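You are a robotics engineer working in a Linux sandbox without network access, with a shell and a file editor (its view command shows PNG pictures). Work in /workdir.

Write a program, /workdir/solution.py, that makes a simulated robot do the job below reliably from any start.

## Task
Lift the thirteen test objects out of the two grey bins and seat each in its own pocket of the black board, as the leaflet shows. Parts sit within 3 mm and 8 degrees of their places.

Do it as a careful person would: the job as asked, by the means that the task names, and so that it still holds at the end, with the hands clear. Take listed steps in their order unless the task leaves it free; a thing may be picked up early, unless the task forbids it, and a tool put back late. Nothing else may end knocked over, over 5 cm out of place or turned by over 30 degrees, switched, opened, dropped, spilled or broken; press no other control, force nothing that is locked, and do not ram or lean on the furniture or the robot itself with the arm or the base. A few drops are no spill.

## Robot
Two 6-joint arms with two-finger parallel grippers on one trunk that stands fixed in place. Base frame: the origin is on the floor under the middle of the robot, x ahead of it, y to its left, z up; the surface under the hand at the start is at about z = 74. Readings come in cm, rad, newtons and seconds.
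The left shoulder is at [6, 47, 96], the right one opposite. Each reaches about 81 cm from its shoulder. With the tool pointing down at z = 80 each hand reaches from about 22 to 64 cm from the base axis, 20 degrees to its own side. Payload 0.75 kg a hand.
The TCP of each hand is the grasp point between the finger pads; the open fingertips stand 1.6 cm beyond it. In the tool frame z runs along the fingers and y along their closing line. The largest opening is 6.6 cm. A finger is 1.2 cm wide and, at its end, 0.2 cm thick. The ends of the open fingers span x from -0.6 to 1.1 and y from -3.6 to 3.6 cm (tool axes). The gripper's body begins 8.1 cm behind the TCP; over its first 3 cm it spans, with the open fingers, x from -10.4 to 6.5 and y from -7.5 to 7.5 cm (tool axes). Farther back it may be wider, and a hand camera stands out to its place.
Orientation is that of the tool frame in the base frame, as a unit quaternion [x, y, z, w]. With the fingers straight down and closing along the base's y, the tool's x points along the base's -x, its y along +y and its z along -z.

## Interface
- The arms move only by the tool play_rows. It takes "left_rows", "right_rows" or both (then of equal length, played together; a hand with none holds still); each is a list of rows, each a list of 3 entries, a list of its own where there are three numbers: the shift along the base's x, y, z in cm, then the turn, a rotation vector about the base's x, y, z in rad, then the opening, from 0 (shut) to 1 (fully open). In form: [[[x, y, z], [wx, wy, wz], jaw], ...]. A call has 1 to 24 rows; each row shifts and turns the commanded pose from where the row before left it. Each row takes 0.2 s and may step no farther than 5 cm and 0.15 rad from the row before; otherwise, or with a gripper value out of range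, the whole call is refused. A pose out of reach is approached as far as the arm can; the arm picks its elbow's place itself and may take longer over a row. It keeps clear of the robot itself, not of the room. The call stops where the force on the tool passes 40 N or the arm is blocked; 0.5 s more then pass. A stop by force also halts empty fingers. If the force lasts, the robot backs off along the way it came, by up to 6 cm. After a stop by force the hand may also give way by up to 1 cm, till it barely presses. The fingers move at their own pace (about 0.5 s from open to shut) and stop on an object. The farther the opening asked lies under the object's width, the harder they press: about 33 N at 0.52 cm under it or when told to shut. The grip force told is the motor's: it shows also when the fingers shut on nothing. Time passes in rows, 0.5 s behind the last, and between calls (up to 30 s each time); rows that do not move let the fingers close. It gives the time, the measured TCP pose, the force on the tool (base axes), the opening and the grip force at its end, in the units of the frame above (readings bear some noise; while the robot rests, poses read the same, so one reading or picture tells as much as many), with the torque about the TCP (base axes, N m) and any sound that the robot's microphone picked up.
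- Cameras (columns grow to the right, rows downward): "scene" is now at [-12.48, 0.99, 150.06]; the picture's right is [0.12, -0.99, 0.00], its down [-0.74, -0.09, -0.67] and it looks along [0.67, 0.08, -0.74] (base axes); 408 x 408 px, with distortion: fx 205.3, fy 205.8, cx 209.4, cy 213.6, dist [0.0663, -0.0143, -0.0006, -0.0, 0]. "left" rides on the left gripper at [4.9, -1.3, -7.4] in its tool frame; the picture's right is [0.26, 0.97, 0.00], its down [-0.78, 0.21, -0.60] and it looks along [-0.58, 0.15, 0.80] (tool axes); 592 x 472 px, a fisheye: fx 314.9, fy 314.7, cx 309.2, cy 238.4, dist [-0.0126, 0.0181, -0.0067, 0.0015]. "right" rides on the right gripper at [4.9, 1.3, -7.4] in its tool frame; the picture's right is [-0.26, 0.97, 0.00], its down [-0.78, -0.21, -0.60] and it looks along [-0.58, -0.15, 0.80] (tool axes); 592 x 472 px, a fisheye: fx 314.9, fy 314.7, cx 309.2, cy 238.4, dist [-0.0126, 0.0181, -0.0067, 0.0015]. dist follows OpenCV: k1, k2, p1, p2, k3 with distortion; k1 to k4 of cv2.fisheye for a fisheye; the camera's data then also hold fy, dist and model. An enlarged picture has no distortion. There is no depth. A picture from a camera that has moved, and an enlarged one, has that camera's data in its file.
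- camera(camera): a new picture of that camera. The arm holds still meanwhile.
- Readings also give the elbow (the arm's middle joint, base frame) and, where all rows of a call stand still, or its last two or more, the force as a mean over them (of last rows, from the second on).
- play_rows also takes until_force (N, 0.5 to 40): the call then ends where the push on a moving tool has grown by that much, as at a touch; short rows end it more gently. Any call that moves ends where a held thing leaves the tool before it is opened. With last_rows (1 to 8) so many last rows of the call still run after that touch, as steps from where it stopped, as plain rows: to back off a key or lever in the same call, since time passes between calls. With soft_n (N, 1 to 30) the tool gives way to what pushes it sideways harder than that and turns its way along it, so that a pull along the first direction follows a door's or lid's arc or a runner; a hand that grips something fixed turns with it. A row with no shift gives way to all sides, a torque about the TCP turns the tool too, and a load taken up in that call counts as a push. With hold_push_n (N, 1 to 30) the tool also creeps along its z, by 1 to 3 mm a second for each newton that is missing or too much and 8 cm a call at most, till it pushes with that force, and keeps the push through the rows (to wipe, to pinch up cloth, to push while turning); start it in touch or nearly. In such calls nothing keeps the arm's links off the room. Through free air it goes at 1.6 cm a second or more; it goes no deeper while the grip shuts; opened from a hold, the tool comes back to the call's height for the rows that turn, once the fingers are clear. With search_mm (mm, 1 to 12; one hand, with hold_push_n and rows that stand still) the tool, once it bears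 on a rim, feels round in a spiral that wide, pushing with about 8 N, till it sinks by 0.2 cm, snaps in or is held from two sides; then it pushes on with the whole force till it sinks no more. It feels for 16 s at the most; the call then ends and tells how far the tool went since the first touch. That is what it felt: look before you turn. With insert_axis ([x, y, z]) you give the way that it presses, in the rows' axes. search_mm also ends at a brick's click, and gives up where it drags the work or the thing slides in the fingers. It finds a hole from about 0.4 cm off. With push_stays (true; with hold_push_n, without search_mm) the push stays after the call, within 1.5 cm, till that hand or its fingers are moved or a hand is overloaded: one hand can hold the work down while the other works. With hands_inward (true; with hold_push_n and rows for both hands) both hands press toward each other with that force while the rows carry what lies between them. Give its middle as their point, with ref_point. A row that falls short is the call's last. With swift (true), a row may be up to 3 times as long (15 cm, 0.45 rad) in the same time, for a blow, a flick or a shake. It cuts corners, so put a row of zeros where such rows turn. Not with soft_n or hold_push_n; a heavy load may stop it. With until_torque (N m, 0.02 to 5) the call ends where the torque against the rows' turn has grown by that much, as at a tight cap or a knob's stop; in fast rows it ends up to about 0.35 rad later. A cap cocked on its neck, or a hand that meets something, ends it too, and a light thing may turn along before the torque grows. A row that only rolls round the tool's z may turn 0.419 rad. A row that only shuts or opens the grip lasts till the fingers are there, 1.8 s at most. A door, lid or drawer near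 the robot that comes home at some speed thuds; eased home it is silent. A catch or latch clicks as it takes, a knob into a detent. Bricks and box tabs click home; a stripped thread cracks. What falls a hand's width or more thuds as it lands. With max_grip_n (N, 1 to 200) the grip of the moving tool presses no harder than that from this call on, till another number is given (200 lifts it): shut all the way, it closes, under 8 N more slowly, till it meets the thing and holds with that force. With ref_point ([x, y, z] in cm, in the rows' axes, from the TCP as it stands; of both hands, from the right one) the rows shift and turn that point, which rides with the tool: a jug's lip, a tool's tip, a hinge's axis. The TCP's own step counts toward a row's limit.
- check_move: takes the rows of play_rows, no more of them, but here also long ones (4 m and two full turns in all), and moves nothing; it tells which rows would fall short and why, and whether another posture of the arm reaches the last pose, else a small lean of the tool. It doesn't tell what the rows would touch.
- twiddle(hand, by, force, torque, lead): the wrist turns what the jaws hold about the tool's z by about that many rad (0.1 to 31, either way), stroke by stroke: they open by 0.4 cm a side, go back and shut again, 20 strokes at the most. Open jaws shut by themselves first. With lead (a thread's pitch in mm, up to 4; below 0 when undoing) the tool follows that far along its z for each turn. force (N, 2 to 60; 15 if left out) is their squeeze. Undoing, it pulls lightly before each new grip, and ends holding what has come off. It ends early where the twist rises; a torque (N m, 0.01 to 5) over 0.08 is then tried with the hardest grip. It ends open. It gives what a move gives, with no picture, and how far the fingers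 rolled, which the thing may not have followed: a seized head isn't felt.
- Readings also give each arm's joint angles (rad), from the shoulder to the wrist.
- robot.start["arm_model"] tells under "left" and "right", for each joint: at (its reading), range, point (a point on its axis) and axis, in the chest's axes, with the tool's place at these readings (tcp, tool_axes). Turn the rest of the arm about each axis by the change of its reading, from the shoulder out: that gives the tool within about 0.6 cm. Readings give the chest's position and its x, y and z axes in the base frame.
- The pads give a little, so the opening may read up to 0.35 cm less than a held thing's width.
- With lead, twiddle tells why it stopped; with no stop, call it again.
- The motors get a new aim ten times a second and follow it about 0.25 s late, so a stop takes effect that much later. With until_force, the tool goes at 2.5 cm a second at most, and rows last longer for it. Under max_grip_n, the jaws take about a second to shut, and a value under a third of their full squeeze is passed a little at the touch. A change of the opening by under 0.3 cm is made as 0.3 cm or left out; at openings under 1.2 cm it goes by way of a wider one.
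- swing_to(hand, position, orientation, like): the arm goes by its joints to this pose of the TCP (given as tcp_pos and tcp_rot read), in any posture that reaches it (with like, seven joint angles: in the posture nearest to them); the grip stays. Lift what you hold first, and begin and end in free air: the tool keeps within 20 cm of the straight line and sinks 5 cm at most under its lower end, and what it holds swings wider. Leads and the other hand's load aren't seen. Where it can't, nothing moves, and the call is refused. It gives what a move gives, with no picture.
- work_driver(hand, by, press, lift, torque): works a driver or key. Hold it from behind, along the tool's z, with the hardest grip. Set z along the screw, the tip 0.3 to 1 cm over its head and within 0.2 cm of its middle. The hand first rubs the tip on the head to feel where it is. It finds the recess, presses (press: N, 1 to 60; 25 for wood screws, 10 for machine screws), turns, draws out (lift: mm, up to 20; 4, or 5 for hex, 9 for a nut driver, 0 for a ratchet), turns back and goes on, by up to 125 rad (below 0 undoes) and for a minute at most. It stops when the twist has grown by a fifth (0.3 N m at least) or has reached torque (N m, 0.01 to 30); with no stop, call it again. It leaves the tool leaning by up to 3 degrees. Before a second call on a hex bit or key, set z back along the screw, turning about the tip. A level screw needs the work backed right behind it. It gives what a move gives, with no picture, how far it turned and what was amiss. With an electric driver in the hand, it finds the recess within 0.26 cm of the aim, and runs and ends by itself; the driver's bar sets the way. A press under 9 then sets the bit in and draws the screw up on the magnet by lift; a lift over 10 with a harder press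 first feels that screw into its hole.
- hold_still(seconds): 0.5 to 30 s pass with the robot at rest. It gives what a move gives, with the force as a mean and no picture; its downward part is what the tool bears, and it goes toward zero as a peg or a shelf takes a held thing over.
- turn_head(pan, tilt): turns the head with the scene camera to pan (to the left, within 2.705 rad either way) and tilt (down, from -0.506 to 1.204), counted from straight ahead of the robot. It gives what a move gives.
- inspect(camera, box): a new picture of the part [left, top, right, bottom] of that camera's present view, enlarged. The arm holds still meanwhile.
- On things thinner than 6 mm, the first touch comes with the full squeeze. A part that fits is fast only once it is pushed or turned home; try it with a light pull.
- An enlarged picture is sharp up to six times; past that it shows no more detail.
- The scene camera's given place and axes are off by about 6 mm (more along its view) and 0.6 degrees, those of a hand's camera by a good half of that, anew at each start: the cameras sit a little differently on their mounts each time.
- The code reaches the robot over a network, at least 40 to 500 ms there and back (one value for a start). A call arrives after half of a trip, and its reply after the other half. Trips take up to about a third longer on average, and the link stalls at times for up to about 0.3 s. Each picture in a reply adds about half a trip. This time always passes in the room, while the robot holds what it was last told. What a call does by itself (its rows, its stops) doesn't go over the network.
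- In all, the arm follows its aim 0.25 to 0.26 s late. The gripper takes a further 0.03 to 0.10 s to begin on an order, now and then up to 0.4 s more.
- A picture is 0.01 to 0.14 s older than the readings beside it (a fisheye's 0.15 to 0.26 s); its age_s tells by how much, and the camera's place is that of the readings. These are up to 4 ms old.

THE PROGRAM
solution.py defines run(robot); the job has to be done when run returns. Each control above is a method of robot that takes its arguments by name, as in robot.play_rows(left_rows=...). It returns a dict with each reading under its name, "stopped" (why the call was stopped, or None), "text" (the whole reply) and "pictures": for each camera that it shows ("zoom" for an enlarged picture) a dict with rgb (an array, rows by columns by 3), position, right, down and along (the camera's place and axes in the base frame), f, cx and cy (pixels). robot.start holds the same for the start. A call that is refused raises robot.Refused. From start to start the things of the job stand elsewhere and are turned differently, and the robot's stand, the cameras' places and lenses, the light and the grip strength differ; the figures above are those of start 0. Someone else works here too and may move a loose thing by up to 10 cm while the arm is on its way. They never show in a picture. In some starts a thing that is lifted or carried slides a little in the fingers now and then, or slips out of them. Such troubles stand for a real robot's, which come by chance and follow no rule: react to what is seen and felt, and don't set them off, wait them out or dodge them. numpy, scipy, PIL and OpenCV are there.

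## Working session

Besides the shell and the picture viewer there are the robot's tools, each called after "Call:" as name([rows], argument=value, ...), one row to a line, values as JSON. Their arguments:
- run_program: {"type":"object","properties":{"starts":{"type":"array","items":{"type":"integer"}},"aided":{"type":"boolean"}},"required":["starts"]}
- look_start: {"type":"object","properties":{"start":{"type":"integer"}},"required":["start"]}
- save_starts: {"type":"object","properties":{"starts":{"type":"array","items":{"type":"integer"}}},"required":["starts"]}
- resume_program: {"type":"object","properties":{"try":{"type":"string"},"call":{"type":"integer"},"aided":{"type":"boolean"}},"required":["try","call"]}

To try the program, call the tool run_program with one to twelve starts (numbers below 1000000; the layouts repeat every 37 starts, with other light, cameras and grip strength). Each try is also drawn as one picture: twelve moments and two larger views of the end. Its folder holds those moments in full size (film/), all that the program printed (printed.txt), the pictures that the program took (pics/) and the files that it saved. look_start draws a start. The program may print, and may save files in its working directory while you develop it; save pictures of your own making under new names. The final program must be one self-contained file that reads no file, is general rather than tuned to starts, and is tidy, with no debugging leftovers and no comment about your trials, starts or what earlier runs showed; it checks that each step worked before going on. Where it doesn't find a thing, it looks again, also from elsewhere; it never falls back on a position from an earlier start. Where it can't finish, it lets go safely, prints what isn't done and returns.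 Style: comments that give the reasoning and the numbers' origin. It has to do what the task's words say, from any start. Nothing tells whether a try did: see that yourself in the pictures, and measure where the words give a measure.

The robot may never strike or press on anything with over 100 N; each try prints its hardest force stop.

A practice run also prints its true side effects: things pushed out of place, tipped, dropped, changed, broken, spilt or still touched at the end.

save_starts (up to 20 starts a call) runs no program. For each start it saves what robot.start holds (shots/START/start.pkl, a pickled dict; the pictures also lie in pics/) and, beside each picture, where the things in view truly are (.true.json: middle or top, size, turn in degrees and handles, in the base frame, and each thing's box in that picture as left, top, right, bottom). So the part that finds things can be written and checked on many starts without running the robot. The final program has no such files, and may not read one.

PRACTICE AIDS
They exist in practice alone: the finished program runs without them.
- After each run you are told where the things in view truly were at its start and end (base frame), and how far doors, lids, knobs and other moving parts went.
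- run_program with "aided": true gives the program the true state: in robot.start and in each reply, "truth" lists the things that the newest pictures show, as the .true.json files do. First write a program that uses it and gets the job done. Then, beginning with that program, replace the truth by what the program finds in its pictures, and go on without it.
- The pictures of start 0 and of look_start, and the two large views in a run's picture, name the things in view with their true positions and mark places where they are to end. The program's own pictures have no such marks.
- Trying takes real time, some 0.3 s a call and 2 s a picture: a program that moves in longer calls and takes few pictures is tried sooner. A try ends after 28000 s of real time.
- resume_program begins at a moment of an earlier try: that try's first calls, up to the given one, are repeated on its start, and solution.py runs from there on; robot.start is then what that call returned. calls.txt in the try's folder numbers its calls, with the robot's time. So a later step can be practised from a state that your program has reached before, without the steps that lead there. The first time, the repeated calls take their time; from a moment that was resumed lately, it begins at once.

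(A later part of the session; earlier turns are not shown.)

View /workdir/runs/017_start38/film.png

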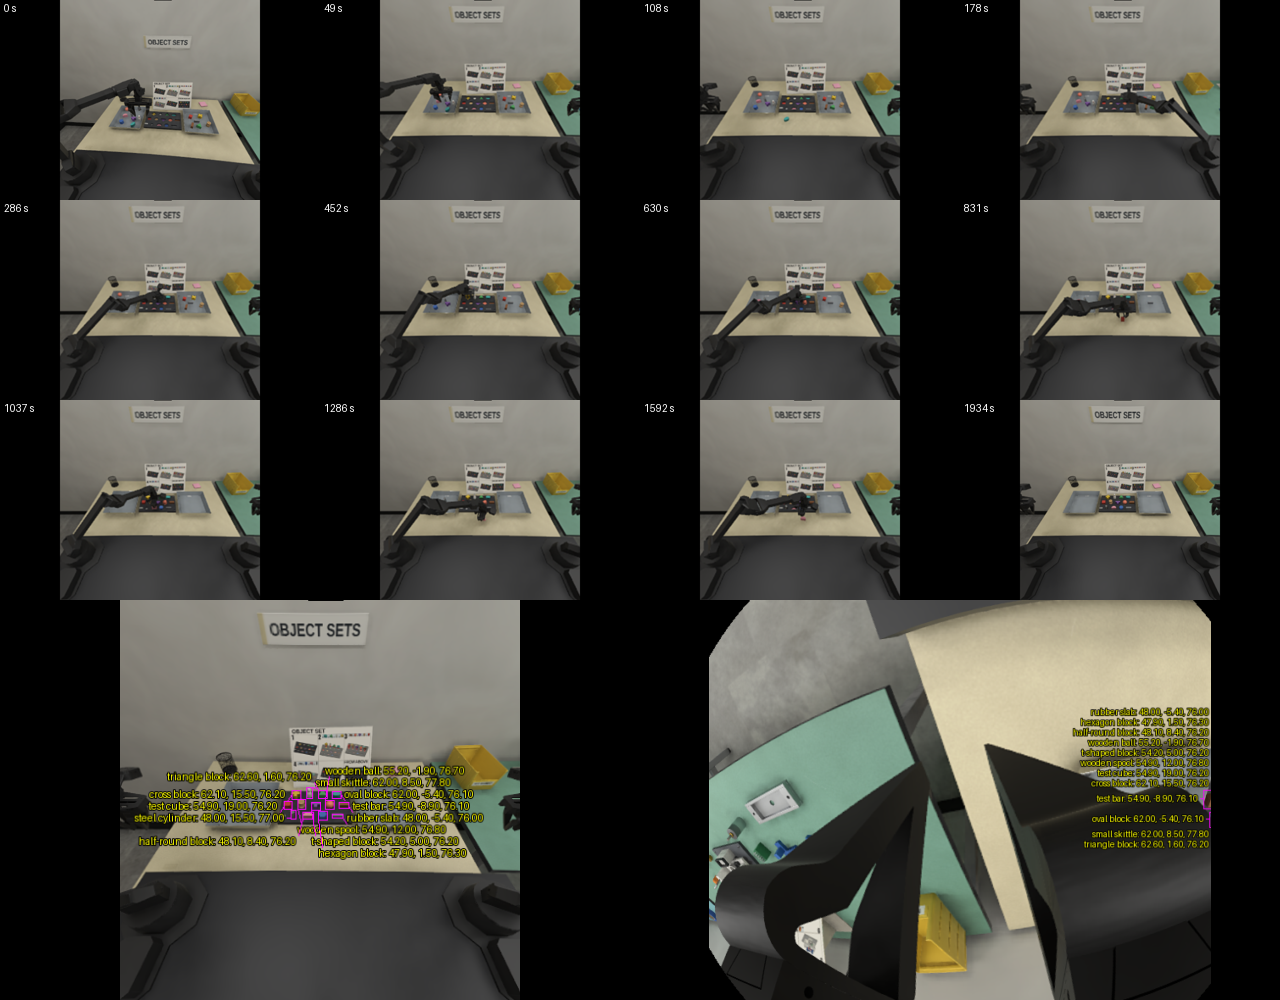

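```bash
cd /workdir && cat src/p6_workplace.py src/p7_job.py | cut -c1-170 | head -400
```

```text
# ----------------------------------------------------------------------------------------------
# The workplace: what stands where, and the looks that tell it.
# ----------------------------------------------------------------------------------------------

# How far a part may be from where it was last seen: on a level floor, askew, and in its pocket's play.
LEVEL = spread((0.15, 0.15, 0.02), (0.3, 0.3, 2))
ASKEW = spread(0.25, 4)
SEATED = spread((0.06, 0.06, 0.03), (0.5, 0.5, 1.5))


def placed(solid, T, sigma):
    """A part at rest. Turns mean nothing for the ball, whose grips are counted from no turn."""
    if isinstance(solid, Ball):
        return Body(solid, pose(t=T[:3, 3]), sigma * [1, 1, 1, 1e-3, 1e-3, 1e-3])
    return Body(solid, T, sigma)


class Workplace:
    def __init__(self, robot):
        self.robot, self.arms = robot, [Arm(robot, "left"), Arm(robot, "right")]
        self.board, self.bins, self.scene, self.wide = None, [], None, None
        self.parts = {}  # the parts that rest somewhere known, as Bodies
        self.seated = set()
        self.last_seen = {}  # where each missing part was
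        self.mirages = []  # (solid, position) of finds that a closer look didn't bear out
        self.casts = {}  # each camera's colour cast

    def seat(self, solid):
        return self.board.T @ self.board.model.seat(solid)

    def bodies(self, without=()):
        return [self.board, *self.bins, *[part for solid, part in self.parts.items() if solid not in without]]

    def terrain(self, without=()):
        if self.board is None:
            return Terrain([])
        floors = [Convex(np.vstack([at_height(box.model.floor, z) for z in (0, -1)])).at(box.T) for box in self.bins]
        # The leaflet leans back from at least 2 cm behind the board; this wedge takes it in wherever it stands.
        leaflet = Convex([(x, y, z) for x in (-38, 38) for y, z in ((12.5, -2), (27, 25), (35, 25), (35, -2))])
        return Terrain([lump for body in self.bodies(without) for lump in body.lumps] + floors + [leaflet.at(self.board.T)])

    def lose(self, solid, position):
        self.parts.pop(solid, None)
        self.seated.discard(solid)
        self.last_seen[solid] = np.r_[position[:2], Board.TOP_Z]

    def tint(self, name, view, camera):
        """Gives a view its camera's colour cast, taken from the board and the bins, which are nearly neutral."""
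        uv = view.pixels(camera, np.vstack([moved(body.T, at_height(grid((10, 1), (10, 1)), 0))
                                            for body in (self.board, *self.bins)]))
        if view.contains(uv).sum() > 200:
            self.casts[name] = np.median(view.chromas(uv[view.contains(uv)]), 0) - chroma((128, 131, 136))
        view.white = self.casts.get(name, view.white)
        return view

    def search(self, view, camera, solids, middle, half, askew=False, blockers=(), least=0.55):
        """Seeks some parts in a square round `middle`. A find that scores over `least` replaces what was known."""
        step = 2.3 * length(middle - camera[:3, 3]) / view.f[0]
        spots = at_height(grid((half, step), (half, step)) + middle[:2], TABLE_Z)
        for body, outline in [(self.board, self.board.model.outline)] + [(box, box.model.floor) for box in self.bins]:
            spots[inside(outline, moved(inverse(body.T), spots)), 2] = body.T[2, 3]
        sigma = spread(0.4, 8) if askew else spread((0.25, 0.25, 0.03), (0.5, 0.5, 6))
        sought = set(solids)
        # Coloured parts come first; what they explain can't then be taken for a grey one.
        for coloured in sorted({solid.coloured for solid in solids}, reverse=True):
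            known = self.bodies(sought)
            rest = view if coloured else view.without(camera, known, blockers)
            lumps = [*blockers, *[lump for body in known[1:] for lump in body.lumps]]
            candidates = [body for solid in solids if solid.coloured == coloured for body in find_part(
                solid, rest, camera, spots, solid.slants() if askew else solid.downs if solid in self.last_seen
                else solid.downs[:1], sigma, lumps)]
            for body in sorted(candidates, key=lambda body: -body.score):
                solid = body.model
                refuted = not blockers and any(other is solid and length(body.T[:3, 3] - spot) < 1.5 for other, spot in self.mirages)
                if body.score > least + 0.15 * askew and solid in sought and not refuted and self.has_room(body, sought, askew):
                    self.parts[solid] = placed(solid, body.T, ASKEW if askew else LEVEL)
                    sought.discard(solid)
        return not sought

    def has_room(self, part, without, askew):
        """Whether a part reaches no farther into other things than a fit can be off. Askew, it may dip into a pocket."""
        points = np.vstack([lump.centre + share * (lump.corners - lump.centre) for lump in part.lumps for share in (0.3, 0.65, 1)])
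        return all(lump.distance(points).min() > (-0.12 if isinstance(body.model, Bin) and not askew else -0.5)
                   for body in self.bodies(without)[askew:] for lump in body.lumps)

    # The scene camera.

    def zoom(self, point, half):
        """An enlarged picture that takes in `half` cm to either side of a point."""
        middle = self.wide.pixels(self.scene.T, np.array(point, float))
        size = max(half * self.wide.f[0] / (self.scene.T[:3, 2] @ (point - self.scene.T[:3, 3])), self.wide.size[0] / 12)
        left, top = np.clip(middle - size, 0, self.wide.size - 2 * size)
        box = [int(round(side)) for side in (left, top, left + 2 * size, top + 2 * size)]
        return View(self.robot.inspect(camera="scene", box=box)["pictures"]["zoom"])

    def survey(self):
        """Finds the board, the bins and the parts. The board's measured pose anchors all other poses."""
        for pan in (0, 0.25, -0.25):
            self.robot.turn_head(pan=pan, tilt=0.85)
            self.wide = View(self.robot.camera(camera="scene")["pictures"]["scene"])
            self.scene = Body(None, self.wide.given, spread(0.8, 0.6))
            found = find_board(self.zoom(np.array([55, 50 * pan, Board.TOP_Z]), 38), self.scene, Board())
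            if found.support > 0.6:
                break
        else:
            raise Trouble("the board isn't in sight")
        # The board is level and of known height, so what the fit says otherwise is the camera's error.
        level = flat_pose(*found.T[:2, 3], Board.TOP_Z, np.arctan2(found.T[1, 0], found.T[0, 0]))
        self.scene.T = level @ inverse(found.T) @ self.scene.T
        board = Body(found.model, level, spread((1, 1, 0), (0, 0, 1)))
        bins = [Body(Bin(), level @ pose(t=(x, 0, Bin.FLOOR_Z - Board.TOP_Z)), spread((1, 1, 0), (0, 0, 1)))
                for x in (-Bin.OFFSET, Bin.OFFSET)]
        views = [self.zoom(body.T[:3, 3], 20) for body in (board, *bins)]
        fit(views, self.scene, [board, *bins], looseness=0.3)
        self.board, *self.bins = (Body(body.model, body.T) for body in (board, *bins))
        self.seated = board.model.filled
        # A weak find in one bin is believed only if the other has nothing better.
        for least, (view, box) in itertools.product((0.7, 0.55), list(zip(views[1:], self.bins))):
            missing = [solid for solid in SOLIDS if solid not in self.parts]
            self.search(self.tint("scene", view, self.scene.T), self.scene.T, missing, box.T[:3, 3], 13, least=least)

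    # The hand cameras.

    def picture(self, arm):
        return View(self.robot.camera(camera=arm.name)["pictures"][arm.name])

    def fingers(self, arm):
        """The fingers, in the hand camera's frame."""
        return [lump.at(inverse(arm.mount)) for lump in arm.gripper.lumps]

    def calibrate(self, arm):
        """Finds where the camera sits on its mount, from the outlines of the open fingers."""
        view, camera = self.picture(arm), Body(None, arm.mount, spread((0.25, 0.25, 0.35), 0.15))
        shifts = grid((0.7, 0.07), (0.7, 0.07), (0.9, 0.15))
        camera.T = inverse(best_shift(view, camera.T, arm.gripper, np.eye(4), shifts)[1]) @ camera.T
        if fit([view], camera, [Body(arm.gripper, np.eye(4))], looseness=0.3) < 0.5:
            return False
        arm.mount = camera.T
        return True

    def measure_cargo(self, arm, view):
        """Finds how the part lies in the fingers. It can slide between the pads and swing about them."""
        solid, last = arm.cargo.model, arm.cargo.T
        blockers = [*arm.gripper.lumps, self.board.model.rim.at(inverse(arm.tool) @ self.board.T)]
        swings = 0 if isinstance(solid, Ball) else 1
        sigma = spread((0.25, 0.08, 0.25), swings * np.array([1.5, 4, 2.5]))

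        def fitted(T, looseness):
            body = Body(solid, T, sigma)
            fit([view], Body(None, arm.mount), [body], [lump.at(inverse(arm.mount)) for lump in blockers], looseness)
            return body

        best = fitted(last, 0.5)
        if best.support < max(0.85 * arm.cargo.support, 0.6):
            shifts = grid((2, 0.09), (0, 1), (2, 0.09))
            turns = np.vstack([grid((0, 1), (swings * 48, 4), (0, 1)), grid((swings * 16, 8), (0, 1), (swings * 16, 8))])
            candidates = [best_shift(view, arm.mount, solid, nudged(last, np.r_[0, 0, 0, angles * DEG]), shifts, blockers, 8)
                          for angles in turns]
            rival = max((fitted(T, 0.3) for T in distinct(candidates, 8, 0.4)), key=lambda body: body.evidence)
            # Slides are rare, so a rival has to be clearly better.
            if rival.evidence > 1.15 * best.evidence and rival.support > best.support + 0.15:
                best = rival
        arm.cargo = best

    def look(self, arm):
        """Takes a hand picture; learns where the hand truly is, and where the parts in view are."""
        view, blockers = self.picture(arm), self.fingers(arm)
        if arm.cargo:
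            self.measure_cargo(arm, view)
            blockers += [lump.at(inverse(arm.mount)) for lump in arm.cargo.lumps]
        camera, bodies = arm.expected_camera(), self.bodies()
        sure = camera.prior.diagonal()[3:].max() < (1.2 * DEG) ** 2

        def fitted(T, looseness):
            camera.T = T
            for body in bodies:
                body.T = body.expected
            return fit([view], camera, bodies, blockers, looseness)

        if not sure or fitted(camera.expected, 1.0) < 0.4:
            unmoved = Body(None, camera.expected, camera.prior)
            starts = (T for reach in (3.5, 8) for T in aim_camera(view, unmoved, bodies, blockers, reach))
            # Where little is in view, the expected pose is worth more than a poor match elsewhere.
            if not any(fitted(T, 0.7) > 0.55 for T in starts):
                fitted(camera.expected, 0.5)
                if not sure:
                    camera.T, camera.covariance = camera.expected, camera.prior
                    for body in bodies:
                        body.support = 0.0
        arm.learn(camera)
        for solid, part in self.parts.items():
            part.T = part.expected = part.T if part.support > 0.45 and solid not in self.seated else part.expected
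        return self.tint(arm.name, view, camera.T)

    def hand_search(self, arm, view, solids, middle, **options):
        blockers = [lump.at(arm.tool) for lump in arm.gripper.lumps]
        return self.search(view, arm.tool @ arm.mount, solids, middle, 12, blockers=blockers, **options)
# ----------------------------------------------------------------------------------------------
# The job.
# ----------------------------------------------------------------------------------------------

ROWS = [SOLIDS[:4], SOLIDS[4:9], SOLIDS[9:]]  # the leaflet's steps


class Job(Workplace):
    def __init__(self, robot):
        super().__init__(robot)
        self.grips, self.given_up = {}, set()

    # Getting ready.

    @staticmethod
    def hanging(heading=0.0, lean=0.0):
        """The turn of a hand that hangs down with its camera toward the robot, and leans out by `lean`."""
        return about(2, heading) @ about(1, -lean) @ np.diag([-1.0, 1, -1])

    def rest_pose(self, arm):
        """Beside the robot: clear of the other arm and of the scene camera's view."""
        return pose(self.hanging(), (24, 54 * arm.side, 102))

    def park(self, arm):
        if length(gap(self.rest_pose(arm), arm.tool)[:3]) > 5:
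            arm.travel(self.rest_pose(arm), self.terrain())

    def make_way(self, arm):
        self.park(self.arms[arm is self.arms[0]])

    def prepare(self):
        for arm in self.arms:
            arm.swing(self.rest_pose(arm))
        self.survey()
        for arm in self.arms[::-1]:
            calibrated, good_looks = self.calibrate(arm), 0
            self.make_way(arm)
            # Till its errors are known a hand stays high, where they only seem to turn the picture.
            for x, y, z, lean, heading in ((-13, 24, 18, 0, 0), (-8, 16, 11, 25, -35), (-16, 12, 14, 15, -20),
                                           (-10, 20, 12, 20, -50), (-14, 6, 12, 30, -30)):
                R = self.hanging(heading * arm.side * DEG, lean * DEG)
                arm.travel(pose(R, self.board.T[:3, 3] + (x, y * arm.side, z)), self.terrain())
                calibrated = calibrated or self.calibrate(arm)
                self.look(arm)
                good_looks += self.board.support > 0.6
                if good_looks == 2:
                    break
            else:
                raise Trouble(f"the {arm.name} camera can't tell where it is")

    # Finding what has gone missing.

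    def peer(self, point):
        """Brings a hand camera to where it sees `point` from 22 cm, just ahead of the fingertips."""
        options = []
        for arm in self.arms:
            heading = np.arctan2(*(point - arm.shoulder)[1::-1])
            tools = pose(self.hanging(heading, np.arange(0, 51, 10) * DEG), point) @ pose(t=(3, 0, -14))
            options += zip(posture_cost(arm, tools), [arm] * len(tools), tools)
        cost, arm, tool = min(options, key=lambda option: option[0])
        if cost < HOPELESS:
            self.make_way(arm)
            arm.jaw = 1.0
            arm.travel(tool, self.terrain())
            return arm, self.look(arm)
        return None, None

    def find(self, solid):
        """Seeks a part where it was, then all over the table, and last of all lying askew anywhere."""
        middle, bins = self.board.T[:3, 3], [box.T[:3, 3] for box in self.bins]
        likely = [self.last_seen[solid]] if solid in self.last_seen else bins
        near = self.last_seen.setdefault(solid, middle)
        tiles = sorted(middle + at_height(grid((22, 22), (46, 23)) - (3, 0), 0), key=lambda tile: length(tile - near))

        def by_hand(point):
            arm, view = self.peer(point)
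            return arm and any(self.hand_search(arm, view, [solid], point, askew=askew) for askew in (False, True))

        def by_scene(point, askew):
            for arm in self.arms:
                self.park(arm)
            view = self.tint("scene", self.zoom(point, 17), self.scene.T)
            return self.search(view, self.scene.T, [solid], point, 13, askew)

        return (any(map(by_hand, likely)) or any(by_scene(tile, False) for tile in tiles)
                or any(map(by_hand, (middle, *bins))) or any(by_scene(tile, True) for tile in tiles))

    # Planning.

    def plans(self, solid):
        """Ever more thorough plans for a part, made only as they are asked for."""
        terrain, seat, seats = self.terrain([solid]), self.seat(solid), {}
        for arm in self.arms:
            # A part is let go 0.3 cm over its pocket's floor. It is aimed 0.05 cm short, because a hand that
            # meets the chamfer gives way outward: into the pocket from the near side, but onto the rim from the far one.
            # At the end of its reach an arm gains by leaning the part back; with its near edge in the pocket it then tips home.
            foot, inward = seat[:3, 3] - UP * solid.height / 2, unit((arm.shoulder - seat[:3, 3]) * (1 - UP))
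            seats[arm] = [(pose(turn(np.cross(UP, inward) * lean * DEG), foot + 0.05 * inward + UP * (0.3 + 0.04 * lean))
                           @ shifted(seat, -foot), cost) for lean, cost in ((0, 0), (4, 5), (8, 12), (12, 24))]
        for thorough, downs in ((False, solid.downs[:1]), (True, solid.downs[:1]), (True, solid.downs)):
            if (solid, thorough) not in self.grips:
                self.grips[solid, thorough] = Grips.of(solid, thorough)
            yield Plan(self.grips[solid, thorough], self.arms, terrain, seats, self.stops(solid, downs))

    def free_spots(self, solid):
        """Spots on the table 8.5 cm before the board, where both arms reach."""
        spots = [np.array([self.board.T[0, 3] - 19, y]) for y in (-14, 0, 14)]
        return [spot for spot in spots if all(length(part.T[:2, 3] - spot) > 7 for part in self.bodies([solid])[3:])]

    def stops(self, solid, downs):
        stops = [(solid.resting(down, *spot, TABLE_Z, yaw), 12 * isinstance(solid, Ball) + 2 * (down[2] > -1))
                 for spot in self.free_spots(solid) for down in downs for yaw in solid.yaws(down, 15 * DEG)]
        if isinstance(solid, Ball):
            # The ball might roll off the table; the spool's pocket holds it about as deep as its own.
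            nest = next(other for other in SOLIDS if other.name == "wooden spool")
            if nest not in self.seated:
                stops.append((pose(t=np.r_[self.seat(nest)[:2, 3], self.seat(solid)[2, 3] + 0.1]), 0))
        return stops

    @staticmethod
    def choose(plans, ask):
        """The first plan whose answer isn't awkward, or else the best, with that answer."""
        answers = []
        for plan in plans:
            answers.append((plan, ask(plan)))
            if answers[-1][1][0] < AWKWARD:
                break
        return min(answers, key=lambda answer: answer[1][0])

    @staticmethod
    def hand_cost(arm, tool, opening, terrain):
        return posture_cost(arm, tool[None])[0] + terrain.cost(moved(tool, arm.gripper.points(opening)))

    # Taking a part.

    def check_parts(self, arm, solid):
        """Looks ahead, and seeks anew the parts that don't show as expected, since someone may have moved them."""
        view = self.look(arm)
        for other, part in list(self.parts.items()):
            near = other not in self.seated and length(part.T[:3, 3] - arm.tool[:3, 3]) < 16
            if near and part.shown > 0.3 and part.support < (0.6 if other is solid else 0.25):
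                self.last_seen[other] = part.T[:3, 3]
                found = self.hand_search(arm, view, [other], part.T[:3, 3], least=max(0.55, part.support + 0.1))
                if other is solid and not found and part.support < 0.35:
                    self.mirages.append((solid, part.T[:3, 3]))
                    self.lose(solid, part.T[:3, 3])
                    raise Trouble(f"the {solid.name} isn't where it was")

    def pick(self, solid):
        """Takes a part up. Returns the arm and the plan, or nothing if the part turns out to be seated."""
        planned = self.parts[solid].T
        plan, (cost, arm, g, tool) = self.choose(self.plans(solid), lambda plan: plan.first_grip(planned))
        if cost >= HOPELESS:
            raise Impossible(f"no grip takes the {solid.name} to its pocket")
        grip, opening, terrain = inverse(planned) @ tool, plan.grips.openings[g], self.terrain()
        allowed = self.hand_cost(arm, tool, opening, plan.terrain) + 20
        self.make_way(arm)
        arm.rise(terrain)
        arm.jaw = opening / Gripper.FULL
        # The first look is from back along the fingers, which keeps the part in the picture.
        arm.travel(tool @ pose(t=(0, 0, -4)), terrain)
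        if length(planned[:3, 3] - self.seat(solid)[:3, 3]) < 0.6 and self.check_seat(arm, solid):
            return None
        for height in (terrain.lift(tool[None], arm.points())[0] - 0.8, 1.0, 0):
            self.check_parts(arm, solid)
            now, terrain = solid.like(self.parts[solid].T, planned), self.terrain([solid])
            # Where the fingertips would graze something, the grip may be up to 0.25 cm shallower.
            tool = now @ grip
            tool = shifted(tool, UP * np.clip(terrain.intrusion(moved(tool, arm.gripper.points(opening)))[0], 0, 0.25))
            if length(gap(now, planned) * [1, 1, 1, 4, 4, 4]) > 1.5 or self.hand_cost(arm, tool, opening, terrain) > allowed:
                raise Trouble(f"the grip planned for the {solid.name} no longer suits")
            arm.line_to(shifted(tool, UP * height))
        if length(gap(arm.tool, tool)[:3]) > 0.25:
            arm.line_to(tool, touching=True)
        arm.set_jaw(0)
        # The pads give, so the opening reads up to 0.35 cm less than the part's width.
        if not -0.7 < arm.gripper.width - plan.grips.widths[g] < 0.4:
            arm.set_jaw(opening)
            raise Trouble(f"the fingers didn't close on the {solid.name} as expected")
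        # Closing centres the part and squares it with the pads.
        held, off = inverse(plan.grips.tools[g]), (inverse(arm.tool) @ now - inverse(grip))[:3, 3]
        arm.cargo = Body(solid, shifted(held, off * [1, 0, 1]))
        del self.parts[solid]
        plan.terrain = self.terrain()
        arm.rise(plan.terrain)
        self.look(arm)
        return arm, plan

    # Putting it down.

    def put(self, arm, plans):
        """Takes the part to its pocket or to a stop, and plans anew whenever it has slid too far in the fingers."""
        solid, plans = arm.cargo.model, list(itertools.islice(plans, 1))
        for _ in range(4):
            plan, (cost, place, tool) = self.choose(itertools.chain(plans, self.plans(solid)), lambda plan: plan.destination(arm))
            if cost >= HOPELESS:
                break
            plans, aim = [plan], tool @ arm.cargo.T
            allowed = self.hand_cost(arm, tool, arm.gripper.width + 2 * RELEASE, plan.terrain) + 20
            arm.travel(tool, plan.terrain)
            self.look(arm)
            if arm.cargo.support < 0.3:
                break
```

```bash
cd /workdir && sed -n 203,369p src/p7_job.py | cut -c1-170
```

```text
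                break
            if self.lower(arm, aim, plan.terrain, allowed):
                self.let_go(arm, placed(solid, solid.like(place, aim), LEVEL))
                if length(place[:2, 3] - self.seat(solid)[:2, 3]) < 2:
                    self.check_seat(arm, solid)
                return
        self.set_aside(arm)

    def miss(self, arm, place):
        """How far the part's foot is from its place: the worst of its corners sideways, and upward."""
        solid, now = arm.cargo.model, arm.tool @ arm.cargo.T
        wanted = moved(solid.like(place, now), solid.hull.corners)
        off = (moved(now, solid.hull.corners) - wanted)[wanted[:, 2] < wanted[:, 2].min() + 1.0]
        return length(off[:, :2]).max(), off[:, 2].max()

    def lower(self, arm, place, terrain, allowed):
        """Lowers the part to its place, looking after each move. Returns whether it got there."""
        solid = arm.cargo.model
        depth = terrain.intrusion(moved(place, solid.hull.corners))[0] - Terrain.MARGINS[0, 1]
        in_pocket, start = depth > 0.3, arm.tool

        def move(height, touching=False):
            tool = solid.like(place, start @ arm.cargo.T) @ inverse(arm.cargo.T)
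            if self.hand_cost(arm, tool, arm.gripper.width + 2 * RELEASE, terrain) > allowed:
                return False
            arm.line_to(shifted(tool, UP * height), 1.2 if height > depth + 0.5 else 0.4, touching)
            if in_pocket or not touching:
                self.look(arm)
            return True

        if not in_pocket:
            return move(0.7) and move(0.05, touching=True)
        for _ in range(3):
            # Play and chamfer take in a foot that is 0.22 cm off, and the way down adds about 0.1 cm.
            for height in (1.0, 0.3, 0.25, 0.2, 0.2):
                if not move(depth + height):
                    return False
                if height < 1 and self.miss(arm, place)[0] < 0.13:
                    break
            if not move(0, touching=True):
                return False
            if self.miss(arm, place)[1] < depth - 0.4:
                return True
        return False

    def let_go(self, arm, part):
        self.parts[part.model], arm.cargo = part, None
        arm.set_jaw(arm.gripper.width + 2 * RELEASE + 0.2)
        arm.rise(self.terrain())

    def set_aside(self, arm):
        """Sets a part that has no place to go on the table just as it is held, to be found and taken anew."""
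        solid, terrain = arm.cargo.model, self.terrain()
        spot = min(self.free_spots(solid) or [arm.tool[:2, 3]], key=lambda spot: length(spot - arm.shoulder[:2]))
        heading = np.arctan2(*(spot - arm.shoulder[:2])[::-1])
        tools = pose(self.hanging(heading, np.arange(0, 61, 5) * DEG), np.r_[spot, TABLE_Z]) @ pose(t=-arm.cargo.T[:3, 3])
        tools = shifted(tools, np.outer(terrain.intrusion(moved(tools, arm.points()))[:, 0], UP))
        heights = (tools @ arm.cargo.T)[:, 2, 3]  # the lower its middle, the less it can topple
        tool = tools[np.argmin(posture_cost(arm, tools) + 10 * heights)]
        arm.travel(tool, terrain)
        arm.line_to(tool, 0.6, touching=True)
        self.let_go(arm, placed(solid, arm.tool @ arm.cargo.T, ASKEW))
        self.lose(solid, spot)

    # Checking.

    def sits(self, view, camera, solid, blockers=()):
        """Fits a part from home up to perched on its pocket's rim. Returns the best fit and whether it is home."""
        seat = solid.like(self.seat(solid), self.parts[solid].T)
        fits = [placed(solid, shifted(seat, UP * z), spread((0.15, 0.15, 0.25), 4)) for z in (0, 0.4, 0.8, 1.2)]
        lumps = [self.board.model.rim.at(self.board.T), *[lump for body in self.bodies([solid])[3:] for lump in body.lumps]]
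        for part in fits:
            fit([view], Body(None, camera), [part], [*blockers, *[lump.at(inverse(camera)) for lump in lumps]], 0.5, 4)
        best = max(fits, key=lambda part: part.support + 0.05 * (part is fits[0]))
        off = gap(solid.like(best.T, seat), seat)
        # The task allows 3 mm and 8 degrees; the rest is left for the error of the fit.
        return best, best.support > 0.4 and length(off[:3]) < 0.24 and length(off[3:]) < 6 * DEG

    def check_seat(self, arm, solid):
        """Tells from a hand picture whether the part is home; if not, notes how it lies."""
        seat = solid.like(self.seat(solid), self.parts[solid].T)
        self.parts[solid] = placed(solid, seat, ASKEW)
        view = self.look(arm)
        best, home = self.sits(view, arm.tool @ arm.mount, solid, self.fingers(arm))
        if home:
            self.parts[solid] = placed(solid, seat, SEATED)
            self.seated.add(solid)
        elif best.support > 0.55:
            self.parts[solid] = placed(solid, best.T, ASKEW)
        else:
            self.lose(solid, seat[:3, 3])
            raise Trouble(f"the {solid.name} isn't in its pocket")
        return home

    def review(self):
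        """Goes over the whole board, by the scene camera and by hand where that leaves a doubt."""
        for arm in self.arms:
            self.park(arm)
        view = self.zoom(self.board.T[:3, 3], 20)
        for solid in [solid for solid in SOLIDS if solid in self.seated]:
            if not self.sits(view, self.scene.T, solid)[1]:
                self.seated.discard(solid)
                arm, _ = self.peer(self.seat(solid)[:3, 3])
                if arm:
                    self.attempt(self.check_seat, arm, solid)

    # The whole.

    def attempt(self, step, *arguments):
        """Runs a step; after trouble, sorts out what the hands hold. Returns the trouble, if any."""
        try:
            step(*arguments)
        except (Trouble, self.robot.Refused) as trouble:
            for arm in self.arms:
                if arm.cargo:
                    arm.read(self.robot.hold_still(seconds=2))  # time for the fingers to close and a part to settle
                    if arm.gripper.width < 0.5:
                        self.lose(arm.cargo.model, arm.tool[:3, 3])
                        arm.cargo = None
            return trouble

    def advance(self, solid):
        """Brings a part one move nearer to its pocket."""
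        for arm in self.arms:
            if arm.cargo:
                return self.put(arm, ())
        # Any missing part could be in the hand's way, so all are sought first.
        for other in SOLIDS:
            if other not in self.parts and other not in self.given_up and not self.find(other):
                self.given_up.add(other)
        if solid not in self.parts:
            raise Impossible(f"the {solid.name} can't be found")
        taken = self.pick(solid)
        if taken:
            self.put(taken[0], [taken[1]])

    def do(self):
        """Fills the board row by row. A part that can't be done gets another turn at the end of its row, and at the end."""
        troubles = {}
        for _ in range(3):
            self.given_up.clear()
            for solid in (solid for row in ROWS for solid in row * 2):
                for _ in range(8):
                    if solid in self.seated:
                        break
                    troubles[solid] = self.attempt(self.advance, solid)
                    if isinstance(troubles[solid], Impossible):
                        break
            for arm in self.arms:
                if arm.cargo:
                    self.attempt(self.set_aside, arm)
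            self.attempt(self.review)
            if len(self.seated) == len(SOLIDS):
                break
        return {solid: troubles.get(solid) for solid in SOLIDS if solid not in self.seated}


def run(robot):
    job = Job(robot)
    trouble = job.attempt(job.prepare)
    undone = {solid: trouble for solid in SOLIDS} if trouble else job.do()
    for arm in job.arms:
        job.attempt(job.park, arm)
    for solid, trouble in undone.items():
        print(f"Not done: the {solid.name} isn't in its pocket" + (f" ({trouble})." if trouble else "."))
    if not undone:
        print("All thirteen parts are seated.")
```

```bash
cd /workdir && awk -F'[][ ]+' '{print}' runs/017_start38/log.txt | sed -n '/PICK half/,$p' | grep -v '  move\|  jaw' | cut -c1-215 | head -48
```

```text
[ 422  980.6] PICK half-round block cost 0.0 w 2.3 left at [57.23 43.59 77.66] lean -0 q [-0.09  0.77  1.35  0.06  0.98  1.18] spare 9.5
[ 425  989.9]   look 151 l jump [-0.01 -0.02  0.01 -0.21 -0.01 -0.01]  | bin54 hal93 ste79 cro84 | 0.3s
[ 427  994.1]   look 152 l jump [-0.01 -0.03  0.01 -0.02  0.19  0.06]  | bin63 hal92 ste96 sma46 cro86 | 0.3s
[ 429  997.4]   look 153 l jump [-0.02  0.01 -0.03  0.03  0.08 -0.  ]  | bin55 hal89 ste98 sma41 cro79 | 0.7s
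[ 433 1005.3]   look 154 l jump [ 0.02 -0.01 -0.   -0.01 -0.16 -0.03] cargo sup 0.89 d [-0.01  0.02  0.05 -0.72 -0.19 -0.6 ] | bin67 ste93 | 0.3s
[ 433 1005.3]  dest [47.8   8.31 76.53] tilt 0 cost 0.0 left at [47.94  7.87 78.34] lean -0 q [-0.77  1.02  0.84  0.05  1.27  0.89] spare 2.8
[ 436 1013.7]   look 155 l jump [-0.01 -0.01 -0.04  0.21  0.28  0.12] cargo sup 0.76 d [ 0.08 -0.02 -0.09  0.49  0.66 -0.31] | boa62 sma86 bar94 t-s78 spo100 cub92 rub90 hex89 | 0.4s
[ 438 1017.4]   look 156 l jump [ 0.02 -0.    0.06  0.03 -0.06  0.  ] cargo sup 0.65 d [ 0.16 -0.06 -0.24 -0.24  2.28  0.89] | sma89 bar87 t-s70 spo100 cub95 rub99 hex90 | 1.0s
[ 440 1021.2]   look 157 l jump [ 0.03  0.05 -0.05 -0.    0.12  0.05] cargo sup 0.64 d [ 0.15 -0.04 -0.2  -0.9   1.29 -0.82] | bin50 sma96 bar94 spo100 rub90 hex90 | 0.3s
[ 440 1021.2]   miss 0.26 up 1.58 [ 0.02  0.2   1.52  1.49 -0.87  0.69]
[ 442 1025.0]   look 158 l jump [-0.02 -0.01  0.05  0.01 -0.06 -0.02] cargo sup 0.72 d [-0.01  0.03 -0.02 -1.36  0.01  1.17] | bin39 sma100 bar85 spo100 rub91 hex88 | 0.3s
[ 442 1025.0]   miss 0.21 up 1.27 [-0.01  0.17  1.23  0.32 -1.45 -1.11]
[ 444 1028.1]   look 159 l jump [ 0.03  0.04 -0.06  0.03  0.08  0.05] cargo sup 0.67 d [ 0.01 -0.   -0.    0.15  0.08 -0.13] | bin40 sma100 bar93 spo100 rub90 hex90 | 0.3s
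[ 444 1028.1]   miss 0.19 up 1.26 [ 0.04  0.18  1.23  0.33  0.55 -0.2 ]
[ 446 1031.7]   look 160 l jump [-0.01 -0.09  0.09 -0.15 -0.13 -0.09] cargo sup 0.58 d [ 0.03 -0.   -0.05 -0.5   0.23  0.38] | bin40 sma100 bar89 t-s67 spo100 rub93 hex87 | 1.0s
[ 446 1031.7]   miss 0.11 up 1.44 [ 0.06 -0.06  1.42  0.2  -0.58 -0.3 ]
[ 448 1036.5]   look 161 l jump [-0.05  0.02  0.01  0.09  0.09  0.02] cargo sup 0.52 d [-0.06 -0.01  0.07  0.1  -0.98 -0.79] | boa97 bin50 sma100 bar89 t-s72 spo100 rub90 hex89 | 0.9s
[ 448 1036.5]   miss 0.37 up 1.38 [ 0.09 -0.28  1.32 -1.6  -0.46  1.07]
[ 450 1040.7]   look 162 l jump [ 0.01 -0.01  0.    0.   -0.   -0.02] cargo sup 0.60 d [-0.08  0.    0.11  1.62 -0.14  0.01] | boa95 bin36 sma100 bar92 t-s78 spo100 rub91 hex88 | 0.4s
[ 452 1044.3]   look 163 l jump [ 0.05  0.02 -0.06  0.04  0.03  0.01] cargo sup 0.65 d [ 0.24 -0.05 -0.31 -0.66  2.79  0.03] | bin41 sma100 bar91 spo100 rub92 hex89 | 0.3s
[ 452 1044.3]   miss 0.25 up 1.60 [ 0.03  0.17  1.5   2.64 -0.64 -0.06]
[ 452 1044.3]  dest [47.71  8.38 76.69] tilt 4 cost 6.1 left at [47.98  7.61 77.91] lean 9 q [-0.74  0.92  1.06 -0.06  1.03  0.97] spare 5.1
[ 455 1050.7]   look 164 l jump [-0.07 -0.02  0.04  0.05  0.19 -0.  ] cargo sup 0.60 d [-0.17  0.01  0.19  0.86 -1.92  0.51] | boa94 bin40 sma91 bar92 t-s91 spo100 rub93 hex94 | 1.1s
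[ 457 1055.1]   look 165 l jump [ 0.02  0.02 -0.04  0.01  0.02  0.07] cargo sup 0.57 d [-0.01  0.02  0.02 -0.34 -0.18  0.22] | boa95 bin48 sma94 bar95 t-s84 spo100 rub87 hex90 | 0.9s
[ 459 1058.7]   look 166 l jump [ 0.   -0.02 -0.02 -0.    0.01  0.01] cargo sup 0.62 d [ 0.24 -0.04 -0.3  -0.4   3.2   0.12] | bin49 sma93 bar90 t-s79 spo100 rub93 hex90 | 0.4s
[ 459 1058.7]   miss 0.34 up 1.66 [-0.05  0.24  1.54  3.17 -0.5  -0.29]
[ 461 1062.7]   look 167 l jump [ 0.07  0.05  0.04  0.05 -0.06  0.1 ] cargo sup 0.49 d [ 0.3  -0.04 -0.4   0.29  3.74 -0.41] | bin49 sma100 bar91 t-s79 spo100 rub94 hex89 | 1.7s
[ 461 1062.7]   miss 0.35 up 1.82 [ 0.01  0.25  1.67  3.65 -0.02  0.4 ]
[ 461 1062.7]  dest [35.82  0.   75.6 ] tilt 0 cost 4.4 left at [36.19 -1.16 76.42] lean 11 q [-0.99  0.91  1.15 -0.1   0.93  0.73] spare 6.0
[ 464 1075.2]   look 168 l jump [-0.05 -0.01  0.03 -0.42 -0.04 -0.1 ] cargo sup 0.46 d [-0.44 -0.01  0.56  6.95 -3.44  1.48] | bin41 ova86 bal97 hex86 | 0.9s
[ 466 1079.7]   look 169 l jump [-0.    0.02  0.02 -0.17 -0.02 -0.12] cargo sup 0.44 d [-0.01  0.01  0.04 -0.58 -0.63 -0.93] | bin28 ova95 bal98 hex91 | 1.0s
[ 469 1088.8] PICK half-round block cost 0.0 w 2.3 left at [35.97 -0.3  77.3 ] lean -0 q [-1.03  0.97  0.98  0.06  1.18  0.61] spare 4.0
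[ 471 1092.8]   look 170 l jump [ 0.01 -0.02  0.01  0.17  0.18  0.21]  | boa93 bin58 ova81 bal98 t-s93 rub80 hex82 hal20 | 0.2s
[ 471 1092.8] search 171 3.2s for half-round block ()  [('half-rou', [36.2, -0.9, 75.6], 1.0)] 13
[ 473 1099.3]   look 172 l jump [-0.02 -0.03  0.04 -0.11 -0.05 -0.1 ]  | boa94 bin42 bal96 hex87 hal87 | 0.2s
[ 475 1102.5]   look 173 l jump [-0.03  0.01 -0.04 -0.04  0.05 -0.06]  | bin56 hex88 hal88 | 0.2s
[ 479 1110.2]   look 174 l jump [ 0.03  0.01  0.01 -0.09  0.    0.04] cargo sup 0.87 d [ 0.04  0.03 -0.01  0.   -0.91 -0.27] | bin58 ova89 bal99 hex83 | 0.3s
[ 479 1110.2]  dest [47.8   8.31 76.53] tilt 0 cost 0.0 left at [47.91  7.81 78.27] lean -1 q [-0.78  1.02  0.84  0.07  1.27  0.87] spare 2.7
[ 481 1116.0]   look 175 l jump [ 0.02 -0.05 -0.01  0.26  0.1   0.06] cargo sup 0.73 d [ 0.06 -0.02 -0.09 -0.12  1.17 -0.7 ] | boa66 sma92 cro76 bar86 t-s69 spo100 cub94 rub97 hex88 | 1.0s
[ 483 1120.2]   look 176 l jump [ 0.05  0.02  0.04  0.06 -0.09  0.07] cargo sup 0.75 d [ 0.14 -0.05 -0.22 -1.52  1.88  0.75] | sma94 bar90 spo100 cub95 rub95 hex90 | 0.3s
[ 485 1124.2]   look 177 l jump [-0.04  0.01 -0.03  0.02  0.14  0.04] cargo sup 0.65 d [-0.01 -0.01  0.01  1.58  0.26  0.75] | sma100 bar90 spo100 cub99 rub91 hex89 | 0.5s
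[ 485 1124.2]   miss 0.22 up 1.22 [-0.13  0.06  1.17  0.68  1.58 -0.76]
[ 487 1128.0]   look 178 l jump [ 0.05 -0.    0.04 -0.03 -0.09 -0.01] cargo sup 0.62 d [ 0.17 -0.05 -0.21 -0.88  1.67 -0.9 ] | bin57 sma100 bar87 spo100 rub90 hex89 | 0.2s
[ 487 1128.0]   miss 0.23 up 1.41 [ 0.02  0.15  1.35  1.81 -0.57  0.77]
[ 489 1131.1]   look 179 l jump [-0.03 -0.04  0.05 -0.1   0.02  0.03] cargo sup 0.65 d [ 0.11 -0.   -0.17 -1.42  1.46  1.26] | bin42 sma100 bar88 t-s74 spo100 rub91 hex87 | 0.4s
[ 489 1131.1]   miss 0.26 up 1.51 [-0.02  0.19  1.45  1.7  -1.4  -1.05]
[ 489 1131.1]  dest [47.71  8.38 76.69] tilt 4 cost 6.2 left at [47.97  7.61 77.87] lean 8 q [-0.74  0.93  1.04 -0.05  1.05  0.95] spare 4.9
[ 492 1137.3]   look 180 l jump [ 0.    0.08 -0.09  0.18  0.2  -0.05] cargo sup 0.59 d [-0.06 -0.01  0.07  0.51 -0.85 -0.17] | boa96 bin48 sma90 bar90 t-s77 spo100 rub92 hex89 | 0.9s
```

```bash
cd /workdir && python - <<'E'
import cv2,numpy as np
ims=[cv2.imread(f'runs/017_start38/look{n:03d}.jpg') for n in (154,156,157,167)]
print(ims[0].shape)
ims=[cv2.resize(i[150:560,200:700],None,fx=1.4,fy=1.4,interpolation=cv2.INTER_CUBIC) for i in ims]
cv2.imwrite('dev/a.png',np.vstack([np.hstack(ims[:2]),np.hstack(ims[2:])]))
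E
cat src/p3_vision.py | cut -c1-170 | sed -n 1,230p
```

```text
(708, 888, 3)
# ----------------------------------------------------------------------------------------------
# Vision. There is no depth, so poses come from laying the models' edges on the pictures' edges.
# ----------------------------------------------------------------------------------------------

FIXED = np.full(6, 1e-4)


def spread(shift, angle):
    """Standard deviations of a pose, from one or three in cm and one or three in degrees."""
    return np.maximum(np.r_[np.broadcast_to(shift, 3), np.broadcast_to(angle, 3) * DEG], 1e-4)


class Body:
    """A model, or a camera, at an uncertain pose. A fit moves T, held toward `expected`."""

    def __init__(self, model, T, sigma=FIXED):
        self.model, self.T, self.expected = model, T, T
        self.prior = self.covariance = np.diag(sigma ** 2) if sigma.ndim == 1 else sigma
        self.support = self.shown = 0.0  # shares of its edge samples: found of those in view, in view of all
        self.evidence = 0.0  # samples found less half of those missed, which ranks rival poses in one picture

    @property
    def lumps(self):
        return [lump.at(self.T) for lump in self.model.lumps]


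class View:
    """One picture with its lens."""

    BINS = 12  # directions that edges are sorted into for coarse searches

    def __init__(self, picture):
        self.rgb = np.asarray(picture["rgb"])
        self.size = np.array(self.rgb.shape[1::-1])
        self.f = np.array([picture["f"], picture.get("fy", picture["f"])])
        self.centre = np.array([picture["cx"], picture["cy"]]) - 0.5  # given for pixel corners
        self.fisheye = picture["dist"] if picture.get("model") == "fisheye" else None
        u, _, v = np.linalg.svd(np.c_[picture["right"], picture["down"], picture["along"]])
        self.given = pose(u @ v, picture["position"])
        self.smooth = cv2.GaussianBlur(self.rgb.astype(np.float32), (0, 0), 0.8)
        self.small = cv2.pyrDown(self.smooth)
        logs = np.log(self.small + 12)
        self.slopes = [cv2.Sobel(logs, -1, dx, 1 - dx, scale=1 / 4) for dx in (1, 0)]
        self.maps, self.white = {}, np.zeros(3)
        self.free = np.ones(self.small.shape[:2], np.uint8)  # 0 where the picture is explained already
        # Most of a picture is plain, so its median slope is that of its grain.
        self.grain = np.median(length(self.smooth[2::3, ::3] - self.smooth[:-2:3, ::3]))

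    def pixels(self, camera, points):
        local = (points - camera[:3, 3]) @ camera[:3, :3]
        if self.fisheye is None:
            scale = 1 / np.maximum(local[..., 2], 1e-3)
        else:
            off_axis = np.hypot(local[..., 0], local[..., 1]) + 1e-9
            angle = np.minimum(np.arctan2(off_axis, local[..., 2]), 1.5)
            scale = angle * np.polyval([*self.fisheye[::-1], 1], angle ** 2) / off_axis
        return local[..., :2] * scale[..., None] * self.f + self.centre

    def contains(self, uv, border=4):
        return ((uv >= border) & (uv < self.size - 1 - border)).all(-1)

    def cells(self, uv):
        """Row and column in the half-size maps."""
        return tuple(np.moveaxis(np.clip(uv / 2 + 0.5, 0, self.size // 2 - 1).astype(int), -1, 0)[::-1])

    def chromas(self, uv):
        return chroma(self.small[self.cells(uv)]) - self.white

    def without(self, camera, bodies, blockers):
        """This view with the edges of known bodies, and all that the blockers cover, left out."""
        rest, marks = copy.copy(self), Marks(self, camera, bodies, blockers, spacing=2)
        rest.maps, rest.free = {}, self.free.copy()
        for row, column, gain in zip(*self.cells(marks.uv), marks.gain):
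            cv2.circle(rest.free, (column, row), int(1.5 + 0.1 * gain), 0, -1)  # 2 mm to either side
        for lump in blockers:
            edges = lump.corners + np.linspace(0, 1, 5)[:, None, None, None] * (lump.corners[:, None] - lump.corners)
            cv2.fillConvexPoly(rest.free, cv2.convexHull(np.int32(self.pixels(camera, edges.reshape(-1, 3)) / 2)), 0)
        return rest

    def edge_map(self, key):
        """For each direction, how clearly an edge with this key lies within 2 px, at half size."""
        if tuple(key) not in self.maps:
            gx, gy = (-slope @ (key if key.any() else LIGHTER).astype(np.float32) for slope in self.slopes)
            size = np.hypot(gx, gy) + 1e-6
            strength = self.free * size ** 2 / (size ** 2 + (0.1 if key.any() else 0.06) ** 2)
            layers = []
            for angle in np.arange(self.BINS) * 2 * np.pi / self.BINS:
                agree = (gx * float(np.cos(angle)) + gy * float(np.sin(angle))) / size
                agree = np.maximum(agree, 0) ** 2 if key.any() else agree ** 2
                layers.append(cv2.dilate(strength * (agree * agree) ** 2, np.ones((3, 3))))
            self.maps[tuple(key)] = cv2.blur(np.dstack(layers), (2, 2), anchor=(0, 0))
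        return self.maps[tuple(key)]


class Marks:
    """The edge samples of some bodies that a view should show."""

    def __init__(self, view, camera, bodies, blockers=(), spacing=4):
        self.view, self.camera, eye = view, camera, camera[:3, 3]
        lumps = [body.lumps if len(bodies) > 1 else [] for body in bodies]
        parts, self.totals = [np.zeros((0, 10))], np.ones(len(bodies))
        for i, body in enumerate(bodies):
            local_eye = moved(inverse(body.T), eye)
            rows = body.model.edges(local_eye, np.clip(spacing * np.linalg.norm(local_eye) / view.f[0], 0.1, 0.7))
            self.totals[i] = max(len(rows), 1)
            rows = np.c_[moved(body.T, rows[:, :3]), rows[:, 3:6] @ body.T[:3, :3].T, rows[:, 6:], np.full(len(rows), i)]
            uv = view.pixels(camera, rows[:, :3])
            rows = rows[view.contains(uv) & (view.free[view.cells(uv)] > 0)]
            if len(rows):
                others = [lump for k, group in enumerate(lumps) if k != i for lump in group]
                parts.append(rows[~hidden([*others, *blockers], eye, rows[:, :3], 0.12)])
        rows = np.vstack(parts)
        self.points, self.keys, self.owner = rows[:, :3], rows[:, 6:9], rows[:, 9].astype(int)
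        self.uv = view.pixels(camera, self.points)
        tangent = unit(view.pixels(camera, self.points + 0.01 * rows[:, 3:6]) - self.uv)
        self.normal = np.c_[tangent[:, 1], -tangent[:, 0]]
        outward = unit(np.cross(rows[:, 3:6], self.points - eye))
        self.gain = ((view.pixels(camera, self.points + 0.01 * outward) - self.uv) * self.normal).sum(1) / 0.01
        self.gradient = outward * self.gain[:, None]  # px across the edge for each cm that the point moves

    def sweep(self, uv):
        """Mean edge strength under the samples, for many trial placings uv[trial, sample]."""
        view, total = self.view, np.zeros(len(uv))
        direction = np.rint(np.arctan2(self.normal[:, 1], self.normal[:, 0]) / (2 * np.pi) * view.BINS).astype(int)
        v, u = view.cells(uv - 1)  # the maps' blur shifts them by half a cell
        keys, group = np.unique(self.keys, axis=0, return_inverse=True)
        for k, key in enumerate(keys):
            own = group == k
            total += view.edge_map(key)[v[:, own], u[:, own], direction[own] % view.BINS].sum(1)
        return total / max(len(direction), 1)

    def seek(self, window):
        """The offset across each sample of the likeliest edge within its window, and that edge's strength."""
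        steps = np.arange(-int(window.max()) - 3, int(window.max()) + 4.0)
        line = self.uv[:, None] + self.normal[:, None] * steps[:, None]
        aside = self.normal[:, None, ::-1] * [1, -1]
        profile = sum(cv2.remap(self.view.smooth, (line + k * aside).astype(np.float32), None, cv2.INTER_LINEAR,
                                borderMode=cv2.BORDER_REPLICATE) for k in (-1.2, 0, 1.2)) / 3
        # The edge's place is taken from the plain values, because logarithms pull it to the dark side.
        slope = np.linalg.norm(profile[:, 2:] - profile[:, :-2], axis=2)
        logs = np.log(profile + 12)
        change = logs[:, :-4] - logs[:, 4:]
        size = np.where(self.keys.any(1)[:, None], (change * self.keys[:, None]).sum(2), np.linalg.norm(change, axis=2))
        before, middle, after = slope[:, :-2], slope[:, 1:-1], slope[:, 2:]
        peak = (middle > before) & (middle >= after) & (middle > 2 * self.view.grain) & (size > 0.04)
        strength = np.where(peak, size / (np.abs(size) + 0.15), 0)
        offset = steps[2:-2] + np.clip(0.5 * (before - after) / np.minimum(before - 2 * middle + after, -1e-6), -0.5, 0.5)
        share = np.abs(offset) / window[:, None]
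        likely = strength * np.exp(-1.5 * share ** 2) * (share < 1)
        best = np.arange(len(likely)), likely.argmax(1)
        return offset[best], strength[best] * (likely[best] > 0)


def fit(views, camera, bodies, blockers=(), looseness=1.0, rounds=5):
    """Moves the camera and the bodies till their edges lie on the views' (robust Gauss-Newton).

    Edges are first sought as far off as `looseness` times the poses' spreads allow, then ever nearer.
    Blockers are lumps in the camera's frame."""
    every = [*bodies, camera]
    prior = block_diag(*[body.prior for body in every])
    stiffness = information = np.linalg.inv(prior)
    found, seen, total = np.zeros((3, len(bodies)))
    for narrowing in np.r_[2.5 * looseness * 0.5 ** np.arange(rounds - 1), 0]:
        lumps, rows = [lump.at(camera.T) for lump in blockers], []
        for view in views:
            marks = Marks(view, camera.T, bodies, lumps)
            total = marks.totals
            if len(marks.uv) < 3:
                continue
            J = np.zeros((len(marks.uv), len(every), 6))
            arms = marks.points - np.array([body.T[:3, 3] for body in bodies])[marks.owner]
            J[np.arange(len(J)), marks.owner] = np.c_[marks.gradient, np.cross(arms, marks.gradient)]
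            J[:, -1] = -np.c_[marks.gradient, np.cross(marks.points - camera.T[:3, 3], marks.gradient)]
            J = J.reshape(len(J), -1)
            noise = np.hypot(0.4, 0.02 * marks.gain)  # 0.4 px in the picture, 0.2 mm in the models
            window = np.minimum(np.hypot(narrowing * np.sqrt(((J @ prior) * J).sum(1)), 4 * noise), 24)
            rows.append((J, noise, window, marks.owner, *marks.seek(window)))
        if not rows:
            break
        J, noise, window, owner, offset, strength = (np.concatenate(column) for column in zip(*rows))
        seen = np.bincount(owner, minlength=len(bodies))
        # Neighbouring samples share their errors: a body counts as 40 independent ones at most.
        weight = strength / noise ** 2 * np.minimum(1, 40 / seen[owner])
        pull = stiffness @ np.concatenate([gap(body.expected, body.T) for body in every])
        step = np.zeros(len(prior))
        for _ in range(4):
            robust = weight / (1 + ((offset - J @ step) / (0.4 * window)) ** 2) ** 2
            information = stiffness + J.T @ (J * robust[:, None])
            step = np.linalg.solve(information, pull + J.T @ (robust * offset))
        for body, own in zip(every, step.reshape(-1, 6)):
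            body.T = nudged(body.T, own)
        fits = np.minimum(2 * strength, 1) * np.exp(-0.5 * ((offset - J @ step) / (1.5 * noise)) ** 4)
        found = np.bincount(owner, fits, len(bodies))
    covariance = np.linalg.inv(information)
    for i, body in enumerate(every):
        body.covariance = covariance[6 * i:6 * i + 6, 6 * i:6 * i + 6]
    for body, hits, count, full in zip(bodies, found, seen, total):
        body.support, body.shown = min(hits / max(count, 1) / body.model.CLARITY, 1), count / full
        body.evidence = hits - (count - hits) / 2
    return found.sum() / (seen.sum() + 15)  # a handful of samples proves nothing


def grid(*spans):
    """All combinations of steps within +- reach, for each (reach, step)."""
    return np.array(list(itertools.product(*[np.arange(-int(reach / step), int(reach / step) + 1) * step
                                             for reach, step in spans])))


def aim_camera(view, camera, bodies, blockers, reach):
    """The likeliest few poses of a camera that may be up to `reach` times its spread off.

    Of its six ways to move, only the three that shift the picture most are swept."""
    marks = Marks(view, camera.T, bodies, [lump.at(camera.T) for lump in blockers], spacing=9)
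    if len(marks.uv) < 10:
        return []
    ways = np.linalg.cholesky(camera.prior).T
    rates = np.array([view.pixels(nudged(camera.T, 0.01 * way), marks.points) - marks.uv for way in ways]) / 0.01
    mix, sizes, _ = np.linalg.svd(rates.reshape(6, -1) / len(marks.uv) ** 0.5, full_matrices=False)
    trials = grid(*[(reach, max(3 / size, reach / 22)) for size in sizes[:3]])
    trials = trials[length(trials) <= reach] @ mix.T[:3]
    scores = np.concatenate([marks.sweep(marks.uv + np.tensordot(batch, rates, 1))
                             for batch in np.array_split(trials, 1 + len(trials) // 2000)])
    scores *= 1 - 0.1 * (length(trials) / reach) ** 2
    best = np.argsort(-scores)[:200]
    return distinct(zip(scores[best], nudged(camera.T, trials[best] @ ways)), 3, 0.3)


def best_shift(view, camera, model, T, shifts, blockers=(), spacing=5):
    """The score and pose of the best of some small shifts of a model."""
    marks = Marks(view, camera, [Body(model, T)], blockers, spacing)
```

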